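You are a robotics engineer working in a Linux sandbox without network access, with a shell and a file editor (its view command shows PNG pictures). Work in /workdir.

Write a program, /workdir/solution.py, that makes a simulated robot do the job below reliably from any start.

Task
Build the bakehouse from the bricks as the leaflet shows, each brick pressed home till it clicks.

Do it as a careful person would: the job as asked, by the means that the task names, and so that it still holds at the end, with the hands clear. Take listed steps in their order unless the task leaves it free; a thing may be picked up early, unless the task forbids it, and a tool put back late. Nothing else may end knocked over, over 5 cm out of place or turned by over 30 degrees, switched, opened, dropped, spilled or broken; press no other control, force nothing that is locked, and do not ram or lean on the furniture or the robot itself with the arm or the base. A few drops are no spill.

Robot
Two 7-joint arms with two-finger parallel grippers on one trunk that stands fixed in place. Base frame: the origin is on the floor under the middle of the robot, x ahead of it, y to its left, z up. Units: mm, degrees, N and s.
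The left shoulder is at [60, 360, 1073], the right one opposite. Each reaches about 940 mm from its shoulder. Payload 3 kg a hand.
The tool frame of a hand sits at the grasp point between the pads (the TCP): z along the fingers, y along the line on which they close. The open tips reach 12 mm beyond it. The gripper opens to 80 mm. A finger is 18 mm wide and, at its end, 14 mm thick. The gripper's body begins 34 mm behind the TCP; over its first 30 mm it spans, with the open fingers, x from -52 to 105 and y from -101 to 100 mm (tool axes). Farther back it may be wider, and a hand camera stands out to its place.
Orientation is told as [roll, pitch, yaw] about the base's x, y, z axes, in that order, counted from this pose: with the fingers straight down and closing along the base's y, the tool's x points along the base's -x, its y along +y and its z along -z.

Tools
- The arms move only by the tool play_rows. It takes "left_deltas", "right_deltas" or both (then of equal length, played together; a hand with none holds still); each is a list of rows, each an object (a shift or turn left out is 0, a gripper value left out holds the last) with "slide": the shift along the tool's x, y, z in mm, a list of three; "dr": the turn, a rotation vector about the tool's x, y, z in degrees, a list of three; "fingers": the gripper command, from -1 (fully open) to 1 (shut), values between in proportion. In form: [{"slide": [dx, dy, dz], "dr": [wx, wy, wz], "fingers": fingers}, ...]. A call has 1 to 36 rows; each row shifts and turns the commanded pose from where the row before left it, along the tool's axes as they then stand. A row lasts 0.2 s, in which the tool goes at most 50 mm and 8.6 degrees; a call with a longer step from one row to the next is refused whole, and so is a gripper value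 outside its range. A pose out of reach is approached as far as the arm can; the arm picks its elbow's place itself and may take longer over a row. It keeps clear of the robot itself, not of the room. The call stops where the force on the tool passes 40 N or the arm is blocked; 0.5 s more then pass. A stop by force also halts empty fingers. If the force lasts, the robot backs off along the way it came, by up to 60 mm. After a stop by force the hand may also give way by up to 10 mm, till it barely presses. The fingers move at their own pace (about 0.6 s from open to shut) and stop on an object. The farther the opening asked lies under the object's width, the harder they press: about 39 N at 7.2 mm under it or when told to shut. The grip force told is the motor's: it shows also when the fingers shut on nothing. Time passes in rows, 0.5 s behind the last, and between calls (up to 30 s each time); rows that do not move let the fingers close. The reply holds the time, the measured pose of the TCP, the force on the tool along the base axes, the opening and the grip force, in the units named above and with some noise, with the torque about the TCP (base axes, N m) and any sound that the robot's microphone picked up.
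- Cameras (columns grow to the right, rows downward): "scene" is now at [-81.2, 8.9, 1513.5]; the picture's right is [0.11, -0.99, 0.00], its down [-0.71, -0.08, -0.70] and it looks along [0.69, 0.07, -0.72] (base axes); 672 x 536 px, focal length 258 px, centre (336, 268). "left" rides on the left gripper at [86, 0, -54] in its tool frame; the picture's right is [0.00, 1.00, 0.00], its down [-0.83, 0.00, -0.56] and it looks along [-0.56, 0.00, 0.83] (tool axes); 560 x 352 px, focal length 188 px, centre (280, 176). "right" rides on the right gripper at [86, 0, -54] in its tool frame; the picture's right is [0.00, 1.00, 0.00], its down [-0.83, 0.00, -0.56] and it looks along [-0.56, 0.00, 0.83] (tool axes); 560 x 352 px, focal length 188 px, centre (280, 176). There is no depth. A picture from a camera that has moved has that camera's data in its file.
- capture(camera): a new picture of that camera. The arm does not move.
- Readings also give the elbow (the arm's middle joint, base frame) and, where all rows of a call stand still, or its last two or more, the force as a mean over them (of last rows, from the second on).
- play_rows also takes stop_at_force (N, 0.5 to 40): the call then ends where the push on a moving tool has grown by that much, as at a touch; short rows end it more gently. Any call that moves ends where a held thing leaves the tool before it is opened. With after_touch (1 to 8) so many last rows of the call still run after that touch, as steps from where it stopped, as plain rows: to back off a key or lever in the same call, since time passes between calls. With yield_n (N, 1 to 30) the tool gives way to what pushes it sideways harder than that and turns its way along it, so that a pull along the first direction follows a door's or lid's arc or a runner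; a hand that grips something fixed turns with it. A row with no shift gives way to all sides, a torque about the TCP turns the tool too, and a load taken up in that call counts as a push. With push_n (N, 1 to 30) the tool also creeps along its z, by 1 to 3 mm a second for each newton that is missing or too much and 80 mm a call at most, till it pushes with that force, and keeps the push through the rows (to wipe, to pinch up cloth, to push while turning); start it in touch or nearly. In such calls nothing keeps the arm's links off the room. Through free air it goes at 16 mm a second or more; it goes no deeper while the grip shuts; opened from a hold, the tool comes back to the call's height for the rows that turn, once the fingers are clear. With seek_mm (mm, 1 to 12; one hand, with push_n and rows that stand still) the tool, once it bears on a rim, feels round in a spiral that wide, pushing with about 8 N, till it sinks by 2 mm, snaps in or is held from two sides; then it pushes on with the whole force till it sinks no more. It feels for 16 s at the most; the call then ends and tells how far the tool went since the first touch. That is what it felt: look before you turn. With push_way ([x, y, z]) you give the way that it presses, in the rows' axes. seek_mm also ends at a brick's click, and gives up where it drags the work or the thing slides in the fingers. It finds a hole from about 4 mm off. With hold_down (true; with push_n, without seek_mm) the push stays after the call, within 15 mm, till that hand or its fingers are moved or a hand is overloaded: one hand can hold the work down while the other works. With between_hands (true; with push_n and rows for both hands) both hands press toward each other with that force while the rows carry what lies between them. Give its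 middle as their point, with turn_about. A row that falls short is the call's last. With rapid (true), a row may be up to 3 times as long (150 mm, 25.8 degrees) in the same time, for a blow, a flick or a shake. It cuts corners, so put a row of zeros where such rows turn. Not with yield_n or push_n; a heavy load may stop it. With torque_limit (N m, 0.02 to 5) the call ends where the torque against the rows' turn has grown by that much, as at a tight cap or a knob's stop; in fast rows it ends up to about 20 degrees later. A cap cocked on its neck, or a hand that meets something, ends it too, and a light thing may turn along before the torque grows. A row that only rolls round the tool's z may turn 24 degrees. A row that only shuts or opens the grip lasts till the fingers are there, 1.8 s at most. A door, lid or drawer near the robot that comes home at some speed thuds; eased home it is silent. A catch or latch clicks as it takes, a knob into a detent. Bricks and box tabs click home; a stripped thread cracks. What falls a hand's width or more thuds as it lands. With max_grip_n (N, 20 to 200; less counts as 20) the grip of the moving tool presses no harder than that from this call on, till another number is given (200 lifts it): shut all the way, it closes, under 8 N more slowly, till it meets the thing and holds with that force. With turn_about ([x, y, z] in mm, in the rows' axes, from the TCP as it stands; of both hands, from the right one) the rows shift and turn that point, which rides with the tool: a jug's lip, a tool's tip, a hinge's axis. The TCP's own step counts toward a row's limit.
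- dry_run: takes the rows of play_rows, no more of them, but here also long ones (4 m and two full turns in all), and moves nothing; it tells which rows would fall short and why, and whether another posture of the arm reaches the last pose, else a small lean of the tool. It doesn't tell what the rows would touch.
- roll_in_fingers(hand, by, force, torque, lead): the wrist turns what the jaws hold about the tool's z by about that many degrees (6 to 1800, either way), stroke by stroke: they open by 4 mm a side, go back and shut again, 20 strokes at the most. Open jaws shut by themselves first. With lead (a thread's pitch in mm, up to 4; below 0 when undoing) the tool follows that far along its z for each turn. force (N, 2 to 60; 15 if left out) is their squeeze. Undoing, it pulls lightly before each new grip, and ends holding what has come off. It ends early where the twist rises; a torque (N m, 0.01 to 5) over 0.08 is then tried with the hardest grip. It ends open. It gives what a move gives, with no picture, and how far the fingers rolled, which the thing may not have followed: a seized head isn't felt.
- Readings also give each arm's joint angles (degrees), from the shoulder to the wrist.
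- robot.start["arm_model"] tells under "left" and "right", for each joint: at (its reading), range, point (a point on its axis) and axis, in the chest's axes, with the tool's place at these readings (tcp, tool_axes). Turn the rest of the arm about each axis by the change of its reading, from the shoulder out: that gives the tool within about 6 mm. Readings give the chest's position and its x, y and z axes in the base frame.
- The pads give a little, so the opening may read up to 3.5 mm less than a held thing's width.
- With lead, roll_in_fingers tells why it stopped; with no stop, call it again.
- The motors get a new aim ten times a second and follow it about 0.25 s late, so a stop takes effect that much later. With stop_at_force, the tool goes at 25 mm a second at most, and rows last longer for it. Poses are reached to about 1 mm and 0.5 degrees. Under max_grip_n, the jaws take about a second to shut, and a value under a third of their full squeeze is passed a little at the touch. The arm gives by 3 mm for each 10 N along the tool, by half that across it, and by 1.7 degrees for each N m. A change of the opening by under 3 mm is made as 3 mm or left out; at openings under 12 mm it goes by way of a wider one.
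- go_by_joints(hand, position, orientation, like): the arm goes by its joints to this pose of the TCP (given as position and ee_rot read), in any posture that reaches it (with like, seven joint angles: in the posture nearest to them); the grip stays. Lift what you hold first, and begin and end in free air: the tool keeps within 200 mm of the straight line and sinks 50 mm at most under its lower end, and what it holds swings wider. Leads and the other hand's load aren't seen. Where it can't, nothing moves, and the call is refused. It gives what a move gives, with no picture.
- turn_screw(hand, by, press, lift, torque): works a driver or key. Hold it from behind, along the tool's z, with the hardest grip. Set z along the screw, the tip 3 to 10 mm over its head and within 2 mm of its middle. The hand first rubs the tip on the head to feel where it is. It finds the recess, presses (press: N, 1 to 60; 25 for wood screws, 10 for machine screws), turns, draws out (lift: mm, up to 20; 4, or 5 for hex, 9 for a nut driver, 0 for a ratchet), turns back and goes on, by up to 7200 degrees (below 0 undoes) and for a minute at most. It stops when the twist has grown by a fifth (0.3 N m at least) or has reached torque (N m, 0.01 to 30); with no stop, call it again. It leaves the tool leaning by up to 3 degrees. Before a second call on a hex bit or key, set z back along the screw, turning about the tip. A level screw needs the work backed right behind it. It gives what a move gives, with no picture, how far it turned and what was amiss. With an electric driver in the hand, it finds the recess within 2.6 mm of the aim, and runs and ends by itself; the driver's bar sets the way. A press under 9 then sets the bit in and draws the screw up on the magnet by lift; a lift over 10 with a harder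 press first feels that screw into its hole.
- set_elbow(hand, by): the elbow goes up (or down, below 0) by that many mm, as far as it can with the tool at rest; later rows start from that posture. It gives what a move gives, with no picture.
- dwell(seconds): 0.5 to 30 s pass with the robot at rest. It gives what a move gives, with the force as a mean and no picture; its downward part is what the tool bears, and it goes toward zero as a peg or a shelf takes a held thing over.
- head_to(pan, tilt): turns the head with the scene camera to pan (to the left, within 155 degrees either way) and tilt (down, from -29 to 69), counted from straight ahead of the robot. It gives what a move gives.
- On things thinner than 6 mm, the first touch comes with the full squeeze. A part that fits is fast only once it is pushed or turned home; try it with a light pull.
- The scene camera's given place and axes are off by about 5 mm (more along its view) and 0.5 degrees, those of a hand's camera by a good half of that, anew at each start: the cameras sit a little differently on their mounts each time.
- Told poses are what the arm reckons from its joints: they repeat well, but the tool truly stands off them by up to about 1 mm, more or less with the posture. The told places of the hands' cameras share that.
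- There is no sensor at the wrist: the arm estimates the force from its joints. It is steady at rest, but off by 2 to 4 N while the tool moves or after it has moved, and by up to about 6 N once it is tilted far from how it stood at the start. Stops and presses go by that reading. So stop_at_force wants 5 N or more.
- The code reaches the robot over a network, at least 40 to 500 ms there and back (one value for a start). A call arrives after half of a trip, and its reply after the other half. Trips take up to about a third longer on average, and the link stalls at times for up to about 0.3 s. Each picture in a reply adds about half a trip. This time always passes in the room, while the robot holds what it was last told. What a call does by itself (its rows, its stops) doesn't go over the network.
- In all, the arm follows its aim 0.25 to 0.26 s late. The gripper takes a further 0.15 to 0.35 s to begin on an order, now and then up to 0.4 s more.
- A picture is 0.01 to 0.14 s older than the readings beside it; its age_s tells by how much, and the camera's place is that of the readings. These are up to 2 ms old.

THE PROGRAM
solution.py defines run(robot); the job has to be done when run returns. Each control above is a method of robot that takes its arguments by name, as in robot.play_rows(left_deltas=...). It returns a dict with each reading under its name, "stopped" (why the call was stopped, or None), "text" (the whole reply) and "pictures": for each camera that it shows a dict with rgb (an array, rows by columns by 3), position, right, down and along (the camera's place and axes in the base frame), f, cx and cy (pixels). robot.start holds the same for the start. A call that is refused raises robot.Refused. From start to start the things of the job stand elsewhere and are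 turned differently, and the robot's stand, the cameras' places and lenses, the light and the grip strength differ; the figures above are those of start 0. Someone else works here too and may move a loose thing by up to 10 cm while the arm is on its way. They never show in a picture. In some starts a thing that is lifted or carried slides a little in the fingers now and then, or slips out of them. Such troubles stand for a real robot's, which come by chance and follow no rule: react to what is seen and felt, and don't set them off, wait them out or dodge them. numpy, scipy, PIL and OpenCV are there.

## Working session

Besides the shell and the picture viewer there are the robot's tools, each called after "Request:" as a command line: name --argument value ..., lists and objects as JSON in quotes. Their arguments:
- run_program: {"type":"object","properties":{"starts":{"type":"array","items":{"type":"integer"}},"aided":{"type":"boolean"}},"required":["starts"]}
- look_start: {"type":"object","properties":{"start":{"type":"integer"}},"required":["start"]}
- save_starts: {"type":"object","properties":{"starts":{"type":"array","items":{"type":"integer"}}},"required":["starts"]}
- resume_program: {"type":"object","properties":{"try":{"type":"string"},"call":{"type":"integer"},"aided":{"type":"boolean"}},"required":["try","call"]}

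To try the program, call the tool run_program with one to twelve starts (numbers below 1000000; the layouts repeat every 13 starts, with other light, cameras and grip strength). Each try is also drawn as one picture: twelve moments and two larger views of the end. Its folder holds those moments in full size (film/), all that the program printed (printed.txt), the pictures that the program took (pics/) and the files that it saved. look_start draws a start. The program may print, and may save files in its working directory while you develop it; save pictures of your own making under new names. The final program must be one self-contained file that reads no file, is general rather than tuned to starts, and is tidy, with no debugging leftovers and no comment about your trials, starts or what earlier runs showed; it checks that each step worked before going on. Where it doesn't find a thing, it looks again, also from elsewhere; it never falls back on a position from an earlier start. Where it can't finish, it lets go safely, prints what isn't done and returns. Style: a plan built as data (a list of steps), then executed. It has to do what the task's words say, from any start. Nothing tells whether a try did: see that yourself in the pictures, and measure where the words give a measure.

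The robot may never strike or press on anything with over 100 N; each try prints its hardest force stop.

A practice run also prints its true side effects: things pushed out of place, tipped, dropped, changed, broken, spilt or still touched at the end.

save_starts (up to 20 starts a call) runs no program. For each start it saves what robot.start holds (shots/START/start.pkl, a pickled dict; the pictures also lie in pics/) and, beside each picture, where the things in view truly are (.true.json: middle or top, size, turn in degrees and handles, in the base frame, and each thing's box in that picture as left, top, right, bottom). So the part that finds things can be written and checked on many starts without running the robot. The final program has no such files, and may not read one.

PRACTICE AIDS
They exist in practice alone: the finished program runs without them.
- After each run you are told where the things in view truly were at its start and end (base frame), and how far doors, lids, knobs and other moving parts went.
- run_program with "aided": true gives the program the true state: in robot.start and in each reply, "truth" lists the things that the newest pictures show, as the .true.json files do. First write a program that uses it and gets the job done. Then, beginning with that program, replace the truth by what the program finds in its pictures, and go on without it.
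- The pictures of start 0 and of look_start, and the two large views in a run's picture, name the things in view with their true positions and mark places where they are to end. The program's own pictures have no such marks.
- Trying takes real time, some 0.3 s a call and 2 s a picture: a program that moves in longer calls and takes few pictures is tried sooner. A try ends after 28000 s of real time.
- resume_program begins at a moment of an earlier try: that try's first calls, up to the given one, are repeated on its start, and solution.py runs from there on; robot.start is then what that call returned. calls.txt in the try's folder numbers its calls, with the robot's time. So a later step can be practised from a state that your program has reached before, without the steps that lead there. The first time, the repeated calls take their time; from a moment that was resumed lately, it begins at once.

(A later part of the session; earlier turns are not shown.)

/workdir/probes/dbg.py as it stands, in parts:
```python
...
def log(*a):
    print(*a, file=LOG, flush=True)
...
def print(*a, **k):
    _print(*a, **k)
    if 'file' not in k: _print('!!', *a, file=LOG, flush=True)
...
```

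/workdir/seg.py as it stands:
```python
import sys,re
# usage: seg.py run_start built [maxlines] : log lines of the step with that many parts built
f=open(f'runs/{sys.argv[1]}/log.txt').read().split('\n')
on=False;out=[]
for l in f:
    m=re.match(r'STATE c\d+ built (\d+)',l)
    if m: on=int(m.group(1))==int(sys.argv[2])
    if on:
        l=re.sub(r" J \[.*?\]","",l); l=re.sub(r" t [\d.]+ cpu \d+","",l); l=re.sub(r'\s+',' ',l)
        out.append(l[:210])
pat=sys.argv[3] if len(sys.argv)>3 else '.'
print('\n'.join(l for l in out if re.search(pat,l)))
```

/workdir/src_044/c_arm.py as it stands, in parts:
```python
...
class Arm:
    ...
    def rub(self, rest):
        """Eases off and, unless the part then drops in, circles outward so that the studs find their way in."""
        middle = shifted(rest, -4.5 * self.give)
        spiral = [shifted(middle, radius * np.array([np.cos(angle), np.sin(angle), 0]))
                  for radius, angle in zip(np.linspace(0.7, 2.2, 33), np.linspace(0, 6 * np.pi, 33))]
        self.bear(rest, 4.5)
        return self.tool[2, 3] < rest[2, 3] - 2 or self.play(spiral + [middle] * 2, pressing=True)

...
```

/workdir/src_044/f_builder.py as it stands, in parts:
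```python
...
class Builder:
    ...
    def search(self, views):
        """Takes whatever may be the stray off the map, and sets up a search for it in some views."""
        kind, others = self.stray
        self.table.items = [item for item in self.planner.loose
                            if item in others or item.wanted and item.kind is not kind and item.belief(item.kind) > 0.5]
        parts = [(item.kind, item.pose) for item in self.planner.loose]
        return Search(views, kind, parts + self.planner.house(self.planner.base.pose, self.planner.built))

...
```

```bash
cd /workdir; cat runs/044_start239/printed.txt; python seg.py 044_start239 9 'PERFORM|PUSHED|PRESS|!!|seat|load|SOUND|heard|RUB|on studs|settled' | head -150
```

```text
Trying again, since the red slope doesn't go onto its studs.
Trying again, since the red slope doesn't go onto its studs.
Trying again, since the black brick didn't stay on its studs.
Trying again, since no black brick is to be found.
Standing the fallen black brick up.
PERFORM Carry right red slope [ 628.69 -180.69 -156.19] tilt 0 step
 load [-1.44 0.03 -0. -0. -0. -0.06] 0.76
 load [-1.58 -0.03 -2.98 0.11 0.02 0.04] 0.64
 seat: part off [ 1.24 -0.15 29.03 0.21 -0.08 0.19]
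 load [-0.89 -0.02 -3.01 -0.03 0.7 0.06] 0.62
 seat: part off [ 1.79 -0.16 7.69 -0.42 0.71 -0.28]
 settled [ 0.04 -0.07 -0.07 -0.18 -0.09 0.22]
 PUSHED gap 1.03 clicked False red slope tool off home [ 0.7 -0.02 -1.02 0.17 0.1 -0.12]
 on studs True
 PRESS right [ 10.7 16. 106.3]
 PUSHED gap 4.05 clicked False bare
 PRESS right [ 10.7 16. 106.3]
 PUSHED gap 4.25 clicked False bare
 load [-0.08 0.11 0. -0. -0. -0.07] 0.75
 load [ 0.26 0.09 0. -0. -0. -0.27] 0.8
 seat: part off [ 2.04 -1.05 32.45 0. -0. -0.51]
 load [ 0.51 0.02 -2.38 -0.05 2.6 -0.23] 0.79
 seat: part off [ 1.4 -0. 4.97 -0.05 2.6 -0.08]
 load [ 0.95 -0.06 -3.08 -0.02 0.8 0.08] 0.6
 seat: part off [ 2.22 -0.77 6.79 -0.21 -1.8 0.87]
 settled [ 0.24 0.05 -0.16 -0.08 0.1 -0.12]
 PUSHED gap 1.03 clicked False red slope tool off home [ 0.34 -0.37 -1.03 0.08 -0.1 0.12]
 on studs True
 PRESS right [ 10.7 16. 106.3]
 PUSHED gap 3.95 clicked False bare
 PRESS right [ 10.7 16. 106.3]
 PUSHED gap 4.25 clicked False bare
 load [ 0.49 -0.1 -0. 0. 0. -0.43] 0.79
 load [ 0.24 -0.21 -0. 0. -0. 0.02] 0.79
 seat: part off [-0.7 -1.33 32.35 0.2 -0. 0.06]
 load [-0.53 -0.11 -0. -0. 0. -0.35] 0.8
 seat: part off [ 1.15 -0.12 7.95 -0.4 -0. -0.22]
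 settled [ 0.71 -0.18 0.35 0.1 0.1 0.08]
 RUB
 PUSHED gap 4.05 clicked False red slope tool off home [ 0.43 0.07 -4.05 -0.1 -0.1 -0.08]
 on studs False
 load [-1.87 -0.12 -0. 0. -0. -0.25] 0.82
 seat: part off [-0.24 -1.81 32.75 -0.1 0.1 0.06]
 load [-1.49 -0.1 -0. -0. 0. -0.24] 0.83
 seat: part off [ 1.81 -0.24 7.54 -0.1 0.1 0.01]
 settled [-0.54 -0.1 -0.35 -0.1 0.2 -0.09]
 RUB
 PUSHED gap 3.95 clicked False red slope tool off home [ 0.99 0.37 -3.95 -0.1 -0.2 0.09]
 on studs False
 load [-2.1 -0.07 -0. 0. -0. -0.45] 0.75
 seat: part off [-0.39 -0.62 32.14 -0.1 0.2 -0.42]
 load [-1.45 -0.03 -0. 0. 0. -0.38] 0.82
 seat: part off [ 1.93 -0.49 8.26 -0.1 -0.1 0.02]
 settled [0.5 0.27 0.05 0.2 0.3 0.02]
 RUB
 PUSHED gap 3.95 clicked False red slope tool off home [ 0.37 -0.02 -3.95 0. -0.1 0.08]
 on studs False
 load [-2.35 -0.01 -0. 0. 0. -0.51] 0.77
 seat: part off [ 1.13 -1.38 32.25 -0. 0.1 -0.47]
 load [-1.7 -0.02 -0. -0. -0. -0.44] 0.79
 seat: part off [ 2.51 0.1 7.15 -0.1 0.1 0.12]
 settled [ 0.15 -0.1 -0.35 0. -0. 0.12]
 RUB
 PUSHED gap 4.15 clicked False red slope tool off home [ 0.63 0.24 -4.15 -0. 0. -0.12]
 on studs False
!! Trying again, since the red slope doesn't go onto its studs.
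PERFORM Carry right red slope [ 627.26 -183.85 -125.83] tilt 0 step
 load [-2.18 -0.01 0. -0. 0. -0.78] 0.74
 load [-1.86 -0.02 0. -0. 0. -0.78] 0.78
 seat: part off [ 2.41 -0.57 31.3 0.2 -0.1 0.67]
 load [-1.5 -0.12 -2.81 -0.06 1.04 -0.56] 0.61
 seat: part off [ 1.31 0.03 4.09 -0.46 1.04 -0.26]
 settled [-0.3 0.12 -0.46 0.06 0.14 -0.26]
 PUSHED gap 1.34 clicked False red slope tool off home [ 0.17 -0.79 -1.34 0.04 0.06 0.26]
 on studs True
 PRESS right [ 10.7 16. 106.3]
 PUSHED gap 4.25 clicked False bare
 PRESS right [ 10.7 16. 106.3]
 PUSHED gap 4.15 clicked False bare
 load [-0.03 0.07 0. -0. -0. 0.16] 0.75
 load [ 0.17 0.06 0. 0. -0. -0.03] 0.8
 seat: part off [ 1.4 -1.17 32.34 0. 0.1 -0.15]
 load [ 0.76 0.02 -2.26 -0. 1.39 -0.19] 0.8
 seat: part off [ 1.64 -0.29 5.89 0.19 1.4 0.13]
 settled [-0.12 -0.4 -0.59 0.01 -0.21 -0.17]
 PUSHED gap 1.41 clicked False red slope tool off home [ 0.18 0.89 -1.41 0.21 0.1 -0.23]
 on studs True
 PRESS right [ 10.7 16. 106.3]
 PUSHED gap 5.15 clicked False bare
 PRESS right [ 10.7 16. 106.3]
 PUSHED gap 4.25 clicked False bare
 load [-0.06 -0. 0. -0. -0. 0.11] 0.77
 load [-0.73 0.02 0. -0. 0. -0.18] 0.79
 seat: part off [-0.3 -0.71 32.35 0. -0. 0.13]
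 load [-0.99 -0.01 0. -0. 0. -0.17] 0.8
 seat: part off [ 1.93 -0.14 7.55 0.1 0. -0.02]
 settled [ 0.37 -0.43 -0.75 0.1 -0. -0.02]
 RUB
 PUSHED gap 3.95 clicked False red slope tool off home [ 0.33 0.05 -3.95 -0.1 0. 0.02]
 on studs False
 load [-2.16 0.01 0. 0. -0. -0.11] 0.77
 seat: part off [-1.61 -1.16 31.35 -0.1 0. -0.4 ]
 load [-2.12 0.04 0. 0. -0. -0.47] 0.8
 seat: part off [ 1.32 0.41 6.95 -0.2 -0. -0.33]
 settled [-0.39 -0.57 -0.25 0. 0.1 -0.13]
 RUB
 PUSHED gap 4.05 clicked False red slope tool off home [-0.41 0.06 -4.05 -0. -0.1 0.23]
 on studs False
 load [-2.21 0.01 0. -0. 0. -0.17] 0.75
 seat: part off [ 1.02 -0.07 31.65 -0. 0.1 -0.25]
 load [-2.26 -0.04 0. 0. -0. -0.31] 0.85
 seat: part off [ 0.97 0.16 7.97 0. -0.4 0.26]
 settled [-0.08 -0.63 0.25 -0. -0.1 0.06]
 RUB
 PUSHED gap 4.15 clicked False red slope tool off home [ 0.13 0. -4.15 -0.1 0.1 -0.06]
 on studs False
 load [-2.5 -0.03 0. 0. -0. -0.14] 0.77
 seat: part off [ 0.52 -1.05 32.55 -0.1 -0.1 -0.1 ]
 load [-2.16 -0.03 0. 0. -0. -0.24] 0.85
 seat: part off [ 1.83 0.73 7.46 0.2 -0.1 0.06]
 settled [ 0.05 0.14 0.15 -0.1 -0.1 0.06]
 RUB
 PUSHED gap 3.95 clicked False red slope tool off home [ 0.29 0.22 -3.95 0.1 0.1 -0.06]
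 on studs False
!! Trying again, since the red slope doesn't go onto its studs.
PERFORM Carry right red slope [ 629.64 -184.54 -95.8 ] tilt 0 step
 load [-1.89 -0.05 -2.55 -0.07 1.81 0.34] 0.71
 load [-1.53 -0.05 -2.83 0.1 -0.26 0.23] 0.57
 seat: part off [ 2.82 -0.42 31.04 0.09 -1.76 0.14]
 load [-0.93 0.01 -2.66 0.08 0.67 0.02] 0.59
 seat: part off [ 1.9 -0.19 8.13 0.29 0.86 -0.58]
 settled [ 0.23 -0.04 0.27 0.12 -0.13 0.02]
 PUSHED gap 1.07 clicked False red slope tool off home [-0.26 0.21 -1.07 -0.12 0.13 -0.02]
 on studs True
 PRESS right [ 10.7 16. 106.3]
 PUSHED gap 0.35 clicked False bare
 PRESS right [ 10.7 16. 106.3]
 PUSHED gap 0.15 clicked False bare
 PRESS right [38. 16. 96.9]
 bear c807 r 8 at [749.5 -42.3 836.7] off [-0.11 -1.77 -8.71 0.5 -0.3 -0.18] F [-0.8, -0.5, 14.0] w 0.0 ['heard: click']
 PUSHED gap 0.55 clicked True bare
```

```bash
cd /workdir; python seg.py 044_start239 8 'PERFORM|PUSHED|PRESS|!!|seat|load|SOUND|heard|RUB|on studs|settled|bear|measure' | head -60; echo; sed -n 1,204p src/a_model.py | grep -n "PLAN" -A24 | tail -40
```

```text
PERFORM Carry right red slope [600.2 -1.61 -72.08] tilt 0 step
 load [-0.97 -0.06 0. -0. -0. -0.19] 0.57
 measure green base plate [721.85 -2.68 737.44 -0.45 -0.14 -79.75] 0.58
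 measure green base plate [721.84 -2.69 737.45 -0.44 -0.14 -79.74] 0.58
 load [ 0.28 0.04 -3.36 -0.01 0.13 -0.07] 0.56
 seat: part off [ 2.37 0.99 27.63 0.19 0.23 0.57]
 measure green base plate [721.94 -2.43 737.08 -0.43 -0.21 -79.81] 0.52
 measure green base plate [721.95 -2.45 737.07 -0.45 -0.22 -79.82] 0.53
 load [ 0.21 0.04 -3.36 -0.05 0.23 -0.12] 0.69
 seat: part off [ 1.49 0.02 7.57 0.15 -0.17 -0.01]
 settled [-0.06 -0.12 -0.04 0.05 -0.23 -0.01]
 bear c334 r 9 at [728.7 51.8 827.9] off [-0.57 -1.63 -8.74 0.34 -0.47 0.29] F [-0.6, -0.2, 11.3] w 31.1 
 bear c335 r 6 at [728.3 51.8 825.2] off [ -1.27 -2.84 -14.97 0.54 -0.47 0.29] F [1.0, 1.0, 19.9] w 31.1 
 bear c336 r 5 at [728.4 51.9 824.7] off [ -1.56 -3.51 -19.72 0.64 -0.47 0.29] F [0.2, -0.1, 26.8] w 31.1 ['heard: click']
 bear c337 r 10 at [728.8 51.8 824.9] off [ 0.21 0.22 -0.55 0.04 -0.47 0.39] F [0.5, -1.5, 0.0] w 31.1 
 PUSHED gap -3.24 clicked True red slope tool off home [ 0.1 -0.06 3.24 0.15 0.03 0.11]
 PRESS right [-42.7 16. 106.3]
 measure green base plate [721.94 -3.16 739.39 0.13 0.16 -79.83] 0.74
 measure green base plate [722.11 -2.54 739.74 0.55 0.34 -79.92] 0.76
 bear c345 r 8 at [730.3 41.2 845.9] off [-0.26 -1.93 -8.99 0.4 -0.3 -0.22] F [-0.9, -0.2, 11.6] w 0.0 
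 bear c346 r 6 at [730.2 41.2 845.8] off [ -0.91 -3.36 -17.5 0.6 -0.3 -0.22] F [-2.3, 0.0, 23.3] w 0.0 
 bear c347 r 4 at [730.2 41.2 845.8] off [ -1.12 -3.86 -20.15 0.8 -0.3 -0.12] F [-1.4, -0.1, 27.6] w 0.0 
 bear c348 r 11 at [730.4 41.2 846. ] off [ 0.53 -0.17 -0.55 -0. -0.2 -0.23] F [-1.6, -1.2, -0.8] w 0.0 
 PUSHED gap 0.15 clicked False bare

188:PLAN = [
189-    Step(2, ORANGE, flat(-16, 16, 6.4)),
190-    Step(3, GREY, flat(-48, 16, 6.4)),
191-    Step(3, GREY, flat(16, 16, 6.4)),
192-    Step(4, ARCH, flat(-16, 16, 25.6)),
193-    Step(5, WHITE, flat(-48, 16, 44.8)),
194-    Step(5, WHITE, flat(16, 16, 44.8)),
195-    Step(6, BEAM, flat(-16, 16, 64.0)),
196-    Step(7, RED, flat(-16, 16, 70.4)),
197-    Step(7, ROOF, flat(-56, 16, 70.4, 180)),
198-    Step(7, ROOF, flat(24, 16, 70.4)),
199-    Step(8, BLACK, flat(-16, 16, 89.6)),
200-    Step(9, BROWN, flat(64, -32, 6.4)),
201-    Step(10, ROUND, flat(-8, 24, 108.8)),
202-    Step(10, YELLOW, flat(64, -32, 25.6)),
203-]
204-
```

```bash
cd /workdir; for s in 234 235 236 237 238 239 240 241 242 243 244 245; do echo == $s; grep -E "mount|TOUCH" runs/044_start$s/log.txt | sed -E 's/ +/ /g' | cut -c1-170; done
```

```text
== 234
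 mount [-2.88 -0.9 -3.02 0.07 -0.02 0.02] target [666.99 221.06 739.04 0. 0. -2.38] discord 0.92 6
 TOUCH left orange plate 739.5 seen 739.04
 mount [-2.89 -0.56 -3.43 0.13 -0.02 0.02] target [666.96 221.02 739.49 0. 0. -2.38] discord 0.93 6
 mount [ 1.43 -3.08 0.77 0.32 0.14 0.01] target [ 746.06 -205.45 740.07 0. 0. 83.28] discord 0.43 6
 TOUCH right green base plate 739.7 seen 740.07
 mount [ 1.43 -3.4 1.08 0.26 0.14 0.01] target [ 746.09 -205.45 739.71 0. 0. 83.28] discord 0.44 6
== 235
 mount [-1.53 -0.04 -4.57 -0.01 -0.03 -0.02] target [647. 122.26 738.84 0. 0. -36.63] discord 0.8 7
 TOUCH left orange plate 739.7 seen 738.84
 mount [-1.51 0.59 -5.33 0.11 -0.04 -0.02] target [646.96 122.23 739.68 0. 0. -36.63] discord 0.83 7
 mount [-0.65 -1.72 -0.27 0.08 0.02 0.05] target [ 781.59 -126.77 740.42 0. 0. -70.43] discord 0.45 6
 TOUCH right green base plate 739.8 seen 740.42
 mount [-0.66 -2.21 0.25 0. 0.02 0.05] target [ 781.64 -126.77 739.81 0. 0. -70.43] discord 0.47 6
== 236
 mount [-1.07 1.01 -7.04 0.2 0.07 0.05] target [655.4 27.32 740.28 0. 0. -6.17] discord 1.03 7
 TOUCH left white brick 739.9 seen 740.28
 mount [-1.07 0.82 -6.71 0.16 0.08 0.05] target [655.41 27.33 739.91 0. 0. -6.17] discord 1.02 7
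 mount [ 0.81 0.9 -3.86 0.12 0.02 -0.02] target [ 749.02 -118.75 740.56 0. 0. -89.69] discord 0.47 6
 TOUCH right green base plate 739.9 seen 740.56
 mount [ 0.8 0.41 -3.31 0.05 0.03 -0.02] target [ 749.09 -118.76 739.91 0. 0. -89.69] discord 0.49 6
== 237
 mount [ 3.15 -2.02 4.28 0.38 -0.01 -0.07] target [715.41 4.93 738.78 0. 0. -6.38] discord 0.68 6
 TOUCH left green base plate 739.6 seen 738.78
 mount [ 3.16 -1.32 3.61 0.5 -0.01 -0.07] target [715.34 4.93 739.58 0. 0. -6.38] discord 0.74 6
 mount [-1.03 -0.34 -8.08 0.14 -0.05 -0. ] target [ 721.78 -220.51 740.19 0. 0. 2.23] discord 0.86 7
 TOUCH right white brick 739.5 seen 740.19
 mount [-1.03 -0.78 -7.46 0.07 -0.04 -0.01] target [ 721.83 -220.54 739.52 0. 0. 2.23] discord 0.88 7
== 238
 mount [-0.47 -2.34 3.98 0.13 -0.03 0.03] target [693.66 165.63 739.4 0. 0. -22.28] discord 0.71 7
 TOUCH left orange plate 739.9 seen 739.4
 mount [-0.47 -1.99 3.53 0.2 -0.03 0.02] target [693.65 165.59 739.89 0. 0. -22.27] discord 0.73 7
 mount [ 0.16 -1.6 0.19 0.21 0.07 0.03] target [677.61 29.26 739.82 0. 0. -42.48] discord 0.68 6
 TOUCH right white brick 739.2 seen 739.82
 mount [ 0.16 -2. 0.77 0.16 0.07 0.03] target [677.7 29.31 739.21 0. 0. -42.48] discord 0.68 6
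== 239
 mount [-2.17 2.06 0.92 -0.01 -0.09 -0.01] target [779.55 55.02 739.52 0. 0. -80.77] discord 0.65 6
 TOUCH left green base plate 739.8 seen 739.52
 mount [-2.17 2.28 0.69 0.03 -0.09 -0.01] target [779.52 55.02 739.79 0. 0. -80.77] discord 0.66 6
 mount [-3.72 2.02 6.2 0.21 -0.16 -0.09] target [ 689.5 -165.09 740.34 0. 0. 5.64] discord 1.39 7
 TOUCH right white brick 739.3 seen 740.34
 mount [-3.75 1.52 7.2 0.12 -0.16 -0.09] target [ 689.56 -165.1 739.31 0. 0. 5.63] discord 1.42 7
== 240
 mount [-0.57 0.72 3.51 0.12 -0.11 -0.06] target [656.23 142.11 739.93 0. 0. -18.47] discord 0.96 7
 TOUCH left white brick 739.6 seen 739.93
 mount [-0.57 0.5 3.78 0.08 -0.11 -0.06] target [656.25 142.13 739.61 0. 0. -18.47] discord 0.98 7
 mount [-0.99 0.16 7.93 0.23 -0.18 -0.1 ] target [ 685.6 -218.9 741.31 0. 0. 3.68] discord 1.43 7
 TOUCH right white brick 732.2 seen 741.31
 mount [-1.56 -1.23 9.13 -0.02 0.05 -0.01] target [587.9 159.64 739.64 0. 0. 15.88] discord 1.13 6
 TOUCH right orange plate 740.6 seen 739.64
 mount [-1.6 -0.59 8.37 0.07 0.07 -0. ] target [587.79 159.63 740.58 0. 0. 15.88] discord 1.13 6
== 241
 mount [ 0.62 -1.17 6.09 0.12 -0.15 -0.05] target [629.55 -95.6 739.18 0. 0. 36.21] discord 0.56 6
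 TOUCH left orange plate 739.7 seen 739.18
 mount [ 0.62 -0.8 5.67 0.18 -0.15 -0.06] target [629.5 -95.59 739.69 0. 0. 36.22] discord 0.57 6
 mount [-0.13 1.37 1.59 0. 0.04 0.05] target [629.63 -95.26 739.71 0. 0. 36.26] discord 0.52 6
 TOUCH right orange plate 739.6 seen 739.71
 mount [-0.13 1.29 1.69 -0.01 0.04 0.05] target [629.63 -95.27 739.6 0. 0. 36.26] discord 0.52 6
== 242
 mount [ 0.23 -1.01 4.23 0.07 -0. -0.03] target [819.31 189.6 738.55 0. 0. 5.87] discord 0.49 6
 TOUCH left green base plate 739.6 seen 738.55
 mount [ 0.24 -0.26 3.35 0.18 -0.01 -0.03] target [819.22 189.57 739.58 0. 0. 5.86] discord 0.57 6
 mount [-2.04 -0.51 -0.54 0.19 0.08 0.11] target [772.22 -35.31 739.91 0. 0. 14.38] discord 0.74 6
 TOUCH right orange plate 739.5 seen 739.91
 mount [-2.05 -0.78 -0.17 0.15 0.08 0.11] target [772.28 -35.32 739.51 0. 0. 14.37] discord 0.75 6
== 243
 mount [-2. 1.15 5.12 0.18 -0.02 0.06] target [694.04 239.02 740.23 0. 0. -28.83] discord 1.09 7
 TOUCH left white brick 739.5 seen 740.23
 mount [-2.04 0.74 5.79 0.11 -0.01 0.06] target [694.08 239.05 739.51 0. 0. -28.83] discord 1.12 7
 mount [-0.52 1.02 0.04 0.21 0.08 -0.01] target [ 786.03 -280.7 740.77 0. 0. 33.21] discord 1.24 6
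 TOUCH right white brick 739.6 seen 740.77
 mount [-0.52 0.27 1.03 0.11 0.07 -0.01] target [ 786.18 -280.7 739.62 0. 0. 33.21] discord 1.31 6
== 244
 mount [-3.08 -0.8 5.62 0.09 -0.07 -0. ] target [796.29 141.46 739.17 0. 0. -25.65] discord 0.57 6
 TOUCH left green base plate 739.8 seen 739.17
 mount [-3.08 -0.35 5.08 0.15 -0.06 0. ] target [796.23 141.44 739.79 0. 0. -25.65] discord 0.59 6
 mount [-1.7 1.8 -1.4 0.29 0.03 0.1 ] target [672.9 -24.15 741.23 0. 0. 6.68] discord 0.66 6
 TOUCH right white brick 740.2 seen 741.23
 mount [-1.68 1.14 -0.47 0.2 0.02 0.1 ] target [673.01 -24.19 740.22 0. 0. 6.68] discord 0.69 6
== 245
 mount [ 3.76 2.02 -0.42 -0.23 0.16 -0. ] target [787.67 176.8 738.74 0. 0. 20.87] discord 1.04 6
 TOUCH left orange plate 739.8 seen 738.74
 mount [ 3.8 2.78 -1.32 -0.12 0.16 0. ] target [787.53 176.77 739.78 0. 0. 20.86] discord 1.07 6
 mount [-1.15 0.47 2.73 0.03 0.07 0. ] target [799.99 -91.35 740.95 0. 0. -43.83] discord 0.88 6
 TOUCH right green base plate 739.5 seen 740.95
 mount [-1.18 -0.42 3.87 -0.05 0.08 0. ] target [800.11 -91.38 739.52 0. 0. -43.83] discord 0.93 6
```

```bash
cd /workdir; grep -n "def solve_mount" -B2 -A48 src/b_vision.py; grep -n "class View" -A75 src/b_vision.py
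```

```text
455-
456-
457:def solve_mount(sights, guess, doubt):
458-    """From fits of one part in several views: how the camera really sits on its mount, the part's
459-    pose, and how badly the views disagree. doubt is how far the guessed height may be off."""
460-    floor = np.diag((0.3, 0.3, 0.3, 0.7, 0.7, 0.25)) ** 2
461-    roots = [inv(np.linalg.cholesky(inv(fit.information + 0.01 * np.eye(6)) + floor)) for _, fit in sights]
462-
463-    def unpack(values):
464-        return pose(values[:3], values[3:6]), guess @ flat(*values[6:])
465-
466-    def errors(values):
467-        mount, at = unpack(values)
468-        return np.concatenate([root @ six(inv(view.told @ mount @ view.from_base @ fit.pose) @ at)
469-                               for root, (view, fit) in zip(roots, sights)]
470-                              + [values / (3, 3, 5, 0.4, 0.4, 0.4, 100, 100, doubt, 100)])
471-
472-    result = least_squares(errors, np.zeros(10), loss="soft_l1")
473-    return *unpack(result.x), np.sqrt(np.mean(result.fun ** 2))
474-
475-
476-FAMILIES = {"neutral": {NEUTRAL}, "red": {REDDISH}, "orange": {WARM}, "yellow": {WARM},
477-            "brown": {WARM, REDDISH, NEUTRAL}}
478-
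479-
480-class Search:
481-    """Several views in which to find a stray part among known ones. It may lie any way up, also on the house."""
482-
483-    def __init__(self, views, kind, parts):
484-        self.views, self.kind, self.parts = views, kind, parts
485-        self.signs = [self.signs_in(view) for view in views]
486-
487-    def signs_in(self, view):
488-        """For each pixel: 1 if it may show the stray, -1 if it doesn't, 0 if there is no telling."""
489-        families = FAMILIES[self.kind.colour]
490-        alike = [(kind, at) for kind, at in self.parts if FAMILIES.get(kind.colour, families) & families]
491-        stray = np.isin(view.family, list(families)) & (view.chroma(view.logs)[0] > -0.14) & ~view.parts_cover(alike, 4)
492-        return np.select([view.blind, np.isin(view.family, (TABLE, GREENISH)), opened(stray, 2)], [0, -1, 1], 0)
493-
494-    def trace(self, points):
495-        """The places among some points at which the views agree on the stray, the likeliest first."""
496-        votes = np.zeros(len(points))
497-        for view, sign in zip(self.views, self.signs):
498-            pixels = np.clip(view.project(points), 0, view.size - 1).astype(int)
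499-            votes += blur(np.float32(np.where(sign < 0, -1.5, sign)), 2)[pixels[:, 1], pixels[:, 0]]
500-        places = []
501-        while votes.max() > 1.1 and len(places) < 3:
502-            near = norm(points - points[np.argmax(votes)], axis=1) < 35
503-            places.append(points[near & (votes > 0.8 * votes.max())].mean(0))
504-            votes[near] = 0
505-        return places
47:class View:
48-    """A hand camera's picture, with its pixels sorted into colour families."""
49-
50-    def __init__(self, picture, mount, width):
51-        self.rgb = picture["rgb"].astype(np.float32)
52-        self.focal, self.centre = picture["f"], np.array([picture["cx"], picture["cy"]])
53-        self.size = np.array(self.rgb.shape[1::-1])
54-        axes = np.stack([picture["right"], picture["down"], picture["along"]], 1)
55-        self.told = pose(picture["position"], Rotation.from_matrix(axes).as_rotvec(degrees=True))
56-        self.tool = self.told @ inv(CAMERA_IN_TOOL)
57-        self.width = width
58-        self.use_mount(mount)
59-        self.sort_colours()
60-
61-    def use_mount(self, mount):
62-        self.camera = self.told @ mount
63-        self.eye = self.camera[:3, 3]
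64-        self.from_base = inv(self.camera)
65-        pieces = finger_pieces(self.width) + [corners((-22, 22), (-105, 105), (-45, -31))]
66-        self.hand = self.cover([carry(self.tool, piece) for piece in pieces], 3)
67-
68-    def project(self, points):
69-        seen = carry(self.from_base, points)
70-        return seen[..., :2] / np.maximum(seen[..., 2:], 5) * self.focal + self.centre
71-
72-    def on_plane(self, pixels, z):
73-        flat_rays = (np.asarray(pixels, float) - self.centre) / self.focal
74-        rays = np.concatenate([flat_rays, np.ones_like(flat_rays[..., :1])], -1) @ self.camera[:3, :3].T
75-        return self.eye + rays * (z - self.eye[2]) / np.minimum(rays[..., 2:], -1e-3)
76-
77-    def cover(self, pieces, margin=0):
78-        """The pixels that convex pieces (points in the base frame) cover."""
79-        mask = np.zeros(self.size[::-1], np.uint8)
80-        for piece in pieces:
81-            cv2.fillConvexPoly(mask, np.round((hull(self.project(piece)) - 0.5) * 8).astype(np.int32), 1, shift=3)
82-        return cv2.dilate(mask, disc(margin)) > 0
83-
84-    def parts_cover(self, parts, margin=0):
85-        return self.cover([carry(at, kind.shell) for kind, at in parts], margin)
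86-
87-    @property
88-    def blind(self):
89-        """The pixels that tell nothing about the table: the hand, the room and the picture's rim."""
90-        return self.hand | grown(np.pad(self.over_table[1:-1, 1:-1] == 0, 1, constant_values=True), 1)
91-
92-    def sort_colours(self):
93-        """The purple table top serves as the reference that takes the colour cast out. A blurred
94-        edge pixel goes to the table or to the part, whichever makes up most of its colour."""
95-        smooth = blur(self.rgb, 0.6)
96-        red, green, blue = np.log(smooth + 8).transpose(2, 0, 1)
97-        purple = ((red + blue) / 2 - green > 0.14) & (blue > green + 0.03) & (red < blue + 0.35) & ~self.hand
98-        reference = np.median(smooth[purple], 0) if purple.sum() > 500 else (118, 96, 133)
99-        smooth = smooth / np.float32(reference) * np.float32((120, 90, 150))
100-        self.logs = np.log(smooth + 8)
101-        family = self.families(self.logs)
102-        other = opened(family != TABLE, 1)
103-        near = grown(other, 3)
104-        ground = weighted_blur(smooth, ~near + 1e-4 * ~other, 4)
105-        part = weighted_blur(smooth, other * norm(smooth - ground, axis=-1) ** 2, 1.3)
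106-        share = ((smooth - ground) * (part - ground)).sum(-1) / (norm(part - ground, axis=-1) ** 2 + 1)
107-        on_top = ~grown(~other, 1) | other & (share > 0.3) | near & (share > 0.5)
108-        gaps = [cv2.distanceTransform(np.uint8(~opened(family == f, 2 if f == REDDISH else 1)), cv2.DIST_L2, 3)
109-                for f in range(GREENISH, WARM + 1)]
110-        self.family = np.where(on_top, GREENISH + np.argmin(gaps, 0), TABLE).astype(np.uint8)
111-        bare = opened(~on_top & ~self.hand, 5)
112-        self.over_table = np.zeros(bare.shape, np.uint8)
113-        if bare.any():
114-            cv2.fillConvexPoly(self.over_table, np.int32(hull(pixels_of(bare))), 1)
115-
116-    def families(self, logs):
117-        a, b = self.chroma(logs)
118-        rules = [(logs.max(-1) < 3.6, NEUTRAL),
119-                 ((logs[..., 2] > 3.9) & (0.45 * a + 0.89 * b > 0.21) & (a < 0.45) & (a > -0.05), TABLE),
120-                 (a < -0.16, GREENISH),
121-                 ((np.hypot(a, b) < 0.27) | (b > a), NEUTRAL),
122-                 (b > -0.45 * a, REDDISH)]
```

```bash
cd /workdir; cat > t51.py <<'P'
import re,glob,sys,numpy as np
num=r'[-+]?\d+\.?\d*'
def arr(s): return np.array([float(x) for x in re.findall(num,s)])
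for d in sorted(sum([glob.glob(f'runs/{r}_start*') for r in sys.argv[1:]],[])):
    try: L=open(d+'/log.txt').read().split('\n')
    except: continue
    cal={};side=None;hz={'left':[],'right':[]};slid={'left':[],'right':[]};last=None;H=740;rub={'left':0,'right':0};n={'left':0,'right':0}
    for i,l in enumerate(L):
        m=re.match(r'\s+look v\d+ c\d+ (\w+)',l)
        if m: side=m.group(1)
        if l.startswith('  TOUCH'):
            w=l.split(); k=w[2]
            if L[i+1].startswith('  mount'):
                cal[w[1]]=(k,float(re.search(r'discord (\S+)',L[i+1]).group(1)),arr(L[i+1].split('target')[0]))
        if l.startswith('MAP'): H=float(l.split()[1])
        if l.startswith('  measure green') and 'None' not in l: last=arr(l)
        if l.startswith('  seat') and last is not None:
            hz[side].append(last[2]-H); a=arr(L[i-1]); slid[side].append(a[2]<-2)
        if l.startswith('  RUB'): rub[side]+=1
        if l.startswith('  PUSHED') and 'bare' not in l: n[side]+=1
    for s in cal:
        print(d[5:],s[0],cal[s][0][:6].ljust(6),'discord',cal[s][1],'mount',np.round(cal[s][2],2),'houseZ',np.round(np.median(hz[s]),2) if hz[s] else '-','slid',sum(slid[s]),'/',len(slid[s]),'rubs',rub[s],'/',n[s])
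P
python t51.py 036 038 044 | sort -k5 -n
```

```text
038_start226 l green  discord 0.44 mount [ 0.23  0.32  2.41  0.23 -0.23 -0.09] houseZ 0.06 slid 0 / 12 rubs 2 / 6
044_start234 r green  discord 0.44 mount [ 1.43 -3.4   1.08  0.26  0.14  0.01] houseZ 0.28 slid 0 / 20 rubs 1 / 10
036_start221 r green  discord 0.45 mount [-0.09  1.51 -2.79 -0.12 -0.02 -0.07] houseZ -0.09 slid 1 / 20 rubs 3 / 10
044_start235 r green  discord 0.47 mount [-0.66 -2.21  0.25  0.    0.02  0.05] houseZ 0.2 slid 0 / 14 rubs 2 / 7
044_start236 r green  discord 0.49 mount [ 0.8   0.41 -3.31  0.05  0.03 -0.02] houseZ -0.01 slid 2 / 21 rubs 3 / 10
044_start241 r orange discord 0.52 mount [-0.13  1.29  1.69 -0.01  0.04  0.05] houseZ -0.04 slid 6 / 17 rubs 3 / 8
036_start216 l green  discord 0.56 mount [-3.53  2.11 -2.23  0.09 -0.36 -0.09] houseZ 0.49 slid 0 / 16 rubs 0 / 8
038_start222 l orange discord 0.56 mount [-0.22 -2.89  2.33  0.18 -0.02 -0.02] houseZ 0.13 slid 0 / 20 rubs 12 / 10
044_start241 l orange discord 0.57 mount [ 0.62 -0.8   5.67  0.18 -0.15 -0.06] houseZ -0.53 slid 0 / 14 rubs 1 / 7
044_start242 l green  discord 0.57 mount [ 0.24 -0.26  3.35  0.18 -0.01 -0.03] houseZ 0.22 slid 0 / 18 rubs 0 / 9
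038_start232 r grey   discord 0.58 mount [1.8  1.13 0.6  0.08 0.07 0.01] houseZ - slid 0 / 0 rubs 0 / 0
036_start219 r green  discord 0.59 mount [0.92 0.93 2.98 0.11 0.2  0.05] houseZ 0.27 slid 0 / 12 rubs 2 / 6
038_start230 l white  discord 0.59 mount [ 1.85  0.76 -4.79 -0.01 -0.13 -0.15] houseZ 0.62 slid 2 / 11 rubs 3 / 5
044_start244 l green  discord 0.59 mount [-3.08 -0.35  5.08  0.15 -0.06  0.  ] houseZ 0.1 slid 3 / 11 rubs 1 / 5
038_start223 r green  discord 0.61 mount [-0.91 -2.43  4.7   0.13  0.08  0.  ] houseZ 0.16 slid 0 / 22 rubs 3 / 11
036_start216 r grey   discord 0.62 mount [ 1.18  0.11 11.15 -0.1   0.02  0.02] houseZ -0.69 slid 0 / 14 rubs 3 / 7
036_start218 l green  discord 0.62 mount [ 1.69  0.51  1.98  0.06  0.12 -0.  ] houseZ 0.23 slid 0 / 8 rubs 0 / 4
036_start213 l green  discord 0.64 mount [ 0.98  0.76  2.54  0.16 -0.32 -0.16] houseZ 0.42 slid 0 / 14 rubs 3 / 7
036_start215 r orange discord 0.65 mount [-1.25  2.24  5.07  0.13 -0.19 -0.05] houseZ 0.13 slid 0 / 14 rubs 3 / 7
038_start225 l orange discord 0.65 mount [ 1.18  0.46  2.43  0.19  0.01 -0.02] houseZ -0.39 slid 0 / 8 rubs 0 / 4
038_start227 l white  discord 0.66 mount [ 0.31  2.92 -0.08  0.23 -0.05 -0.02] houseZ -0.49 slid 0 / 12 rubs 1 / 6
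044_start239 l green  discord 0.66 mount [-2.17  2.28  0.69  0.03 -0.09 -0.01] houseZ 0.23 slid 0 / 14 rubs 1 / 7
036_start215 l white  discord 0.67 mount [-2.05  3.21 -3.15 -0.01 -0.07  0.03] houseZ -0.16 slid 0 / 14 rubs 0 / 7
038_start232 l orange discord 0.67 mount [ 0.79 -0.6   2.75  0.17  0.    0.02] houseZ -0.49 slid 0 / 6 rubs 2 / 3
044_start238 r white  discord 0.68 mount [ 0.16 -2.    0.77  0.16  0.07  0.03] houseZ -0.04 slid 3 / 21 rubs 1 / 10
044_start244 r white  discord 0.69 mount [-1.68  1.14 -0.47  0.2   0.02  0.1 ] houseZ 0.55 slid 1 / 18 rubs 0 / 9
038_start222 r green  discord 0.71 mount [-3.23 -0.37  0.38  0.15 -0.02  0.07] houseZ -0.17 slid 0 / 14 rubs 3 / 7
038_start228 r orange discord 0.71 mount [-0.93  1.46  2.12 -0.    0.07  0.07] houseZ 0.31 slid 4 / 14 rubs 1 / 7
036_start219 l orange discord 0.73 mount [ 0.44 -1.2   2.74  0.02 -0.13 -0.06] houseZ -0.71 slid 0 / 16 rubs 1 / 8
044_start238 l orange discord 0.73 mount [-0.47 -1.99  3.53  0.2  -0.03  0.02] houseZ -0.68 slid 0 / 14 rubs 1 / 7
044_start237 l green  discord 0.74 mount [ 3.16 -1.32  3.61  0.5  -0.01 -0.07] houseZ -0.0 slid 0 / 10 rubs 1 / 5
044_start242 r orange discord 0.75 mount [-2.05 -0.78 -0.17  0.15  0.08  0.11] houseZ 0.32 slid 0 / 10 rubs 1 / 5
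038_start224 l green  discord 0.76 mount [-0.03 -0.04 -1.04  0.1  -0.07 -0.04] houseZ 0.64 slid 0 / 10 rubs 1 / 5
038_start229 l green  discord 0.76 mount [ 0.09 -1.51  0.03  0.12  0.26  0.05] houseZ -0.44 slid 0 / 20 rubs 0 / 10
038_start228 l orange discord 0.8 mount [-0.37  3.76 -2.88  0.08 -0.08 -0.02] houseZ -0.39 slid 0 / 14 rubs 1 / 7
036_start217 l white  discord 0.81 mount [-4.12  0.62 -2.76  0.28 -0.02  0.05] houseZ 0.34 slid 0 / 8 rubs 3 / 4
038_start230 r white  discord 0.81 mount [ 4.25 -0.88 -2.67  0.14  0.03  0.01] houseZ 0.25 slid 1 / 19 rubs 3 / 9
036_start214 r orange discord 0.82 mount [-0.57 -1.42  3.13 -0.05  0.11  0.1 ] houseZ -0.99 slid 2 / 20 rubs 6 / 9
036_start212 l orange discord 0.83 mount [ 1.83 -1.89  2.93  0.2   0.11 -0.  ] houseZ -2.0 slid 0 / 4 rubs 0 / 2
038_start229 r orange discord 0.83 mount [-0.87 -0.8   1.79  0.04  0.02  0.06] houseZ -0.41 slid 0 / 8 rubs 1 / 4
044_start235 l orange discord 0.83 mount [-1.51  0.59 -5.33  0.11 -0.04 -0.02] houseZ -0.19 slid 0 / 14 rubs 1 / 7
036_start217 r white  discord 0.84 mount [-0.26  3.15  2.44  0.12  0.06  0.06] houseZ -0.15 slid 0 / 20 rubs 2 / 10
036_start221 l orange discord 0.85 mount [ 2.39 -1.14 -0.54  0.22  0.1   0.01] houseZ 0.4 slid 0 / 10 rubs 2 / 5
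036_start212 r white  discord 0.88 mount [0.06 1.47 1.95 0.18 0.08 0.06] houseZ -0.2 slid 5 / 26 rubs 0 / 12
044_start237 r white  discord 0.88 mount [-1.03 -0.78 -7.46  0.07 -0.04 -0.01] houseZ -0.61 slid 0 / 18 rubs 2 / 9
036_start213 r white  discord 0.89 mount [-1.21 -0.61  4.83  0.19  0.09  0.01] houseZ -0.49 slid 0 / 18 rubs 2 / 9
036_start210 l white  discord 0.93 mount [-0.24 -0.68 -1.39  0.28 -0.13 -0.03] houseZ -0.25 slid 0 / 8 rubs 0 / 4
036_start220 l white  discord 0.93 mount [-1.7  -1.4  -0.12  0.28  0.03  0.  ] houseZ -1.88 slid 5 / 26 rubs 13 / 12
044_start234 l orange discord 0.93 mount [-2.89 -0.56 -3.43  0.13 -0.02  0.02] houseZ -0.7 slid 0 / 12 rubs 1 / 6
044_start245 r green  discord 0.93 mount [-1.18 -0.42  3.87 -0.05  0.08  0.  ] houseZ -0.35 slid 0 / 10 rubs 3 / 5
038_start223 l orange discord 0.94 mount [-0.01  3.77  2.03  0.12  0.01  0.04] houseZ -0.01 slid 0 / 8 rubs 0 / 4
036_start220 r grey   discord 0.95 mount [ 1.31 -0.85 -0.93  0.2  -0.05 -0.05] houseZ -0.62 slid 0 / 12 rubs 1 / 6
044_start240 l white  discord 0.98 mount [-0.57  0.5   3.78  0.08 -0.11 -0.06] houseZ -1.7 slid 0 / 12 rubs 0 / 6
038_start233 l white  discord 0.99 mount [-1.86 -0.51  7.1   0.41 -0.08 -0.05] houseZ -1.48 slid 1 / 14 rubs 7 / 7
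044_start236 l white  discord 1.02 mount [-1.07  0.82 -6.71  0.16  0.08  0.05] houseZ -0.35 slid 2 / 8 rubs 1 / 4
036_start218 r white  discord 1.03 mount [0.38 0.69 2.43 0.01 0.1  0.16] houseZ -1.05 slid 4 / 21 rubs 1 / 10
036_start214 l white  discord 1.04 mount [ 0.21 -0.76  7.36  0.    0.12  0.08] houseZ -0.99 slid 0 / 12 rubs 1 / 6
038_start227 r white  discord 1.04 mount [-0.23 -0.42 -2.82  0.21 -0.13  0.05] houseZ 0.05 slid 0 / 16 rubs 3 / 8
044_start245 l orange discord 1.07 mount [ 3.8   2.78 -1.32 -0.12  0.16  0.  ] houseZ -1.04 slid 0 / 18 rubs 1 / 9
036_start204 r white  discord 1.08 mount [ 0.9  -2.65 -3.9   0.1  -0.18 -0.01] houseZ -0.53 slid 0 / 18 rubs 2 / 9
038_start224 r white  discord 1.09 mount [-0.16  0.74  1.38  0.03 -0.03 -0.04] houseZ -0.66 slid 0 / 20 rubs 4 / 10
038_start233 r grey   discord 1.09 mount [-2.59 -0.95 -2.65 -0.03 -0.12  0.07] houseZ -1.2 slid 3 / 14 rubs 0 / 7
038_start231 l white  discord 1.1 mount [ 2.61  0.45 -7.75  0.12  0.09  0.13] houseZ -1.24 slid 0 / 12 rubs 1 / 6
044_start243 l white  discord 1.12 mount [-2.04  0.74  5.79  0.11 -0.01  0.06] houseZ -0.93 slid 0 / 10 rubs 0 / 5
044_start240 r orange discord 1.13 mount [-1.6  -0.59  8.37  0.07  0.07 -0.  ] houseZ -0.14 slid 0 / 24 rubs 8 / 12
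038_start226 r white  discord 1.2 mount [ 0.64 -1.48  2.42  0.16  0.03 -0.01] houseZ -0.15 slid 0 / 18 rubs 3 / 9
036_start204 l white  discord 1.21 mount [-0.43  1.26  4.36 -0.03 -0.09 -0.14] houseZ -0.39 slid 0 / 10 rubs 1 / 5
038_start231 r white  discord 1.23 mount [-2.84 -2.3   3.94  0.22 -0.08  0.04] houseZ -0.59 slid 0 / 16 rubs 4 / 8
036_start210 r grey   discord 1.25 mount [ 1.27 -2.75  4.15  0.15  0.08  0.01] houseZ 0.07 slid 0 / 20 rubs 0 / 10
038_start225 r white  discord 1.27 mount [-2.67 -2.55 -0.48  0.18  0.05  0.11] houseZ -1.13 slid 8 / 23 rubs 7 / 11
044_start243 r white  discord 1.31 mount [-0.52  0.27  1.03  0.11  0.07 -0.01] houseZ -0.15 slid 0 / 18 rubs 2 / 9
044_start239 r white  discord 1.42 mount [-3.75  1.52  7.2   0.12 -0.16 -0.09] houseZ 0.0 slid 22 / 47 rubs 8 / 22
```

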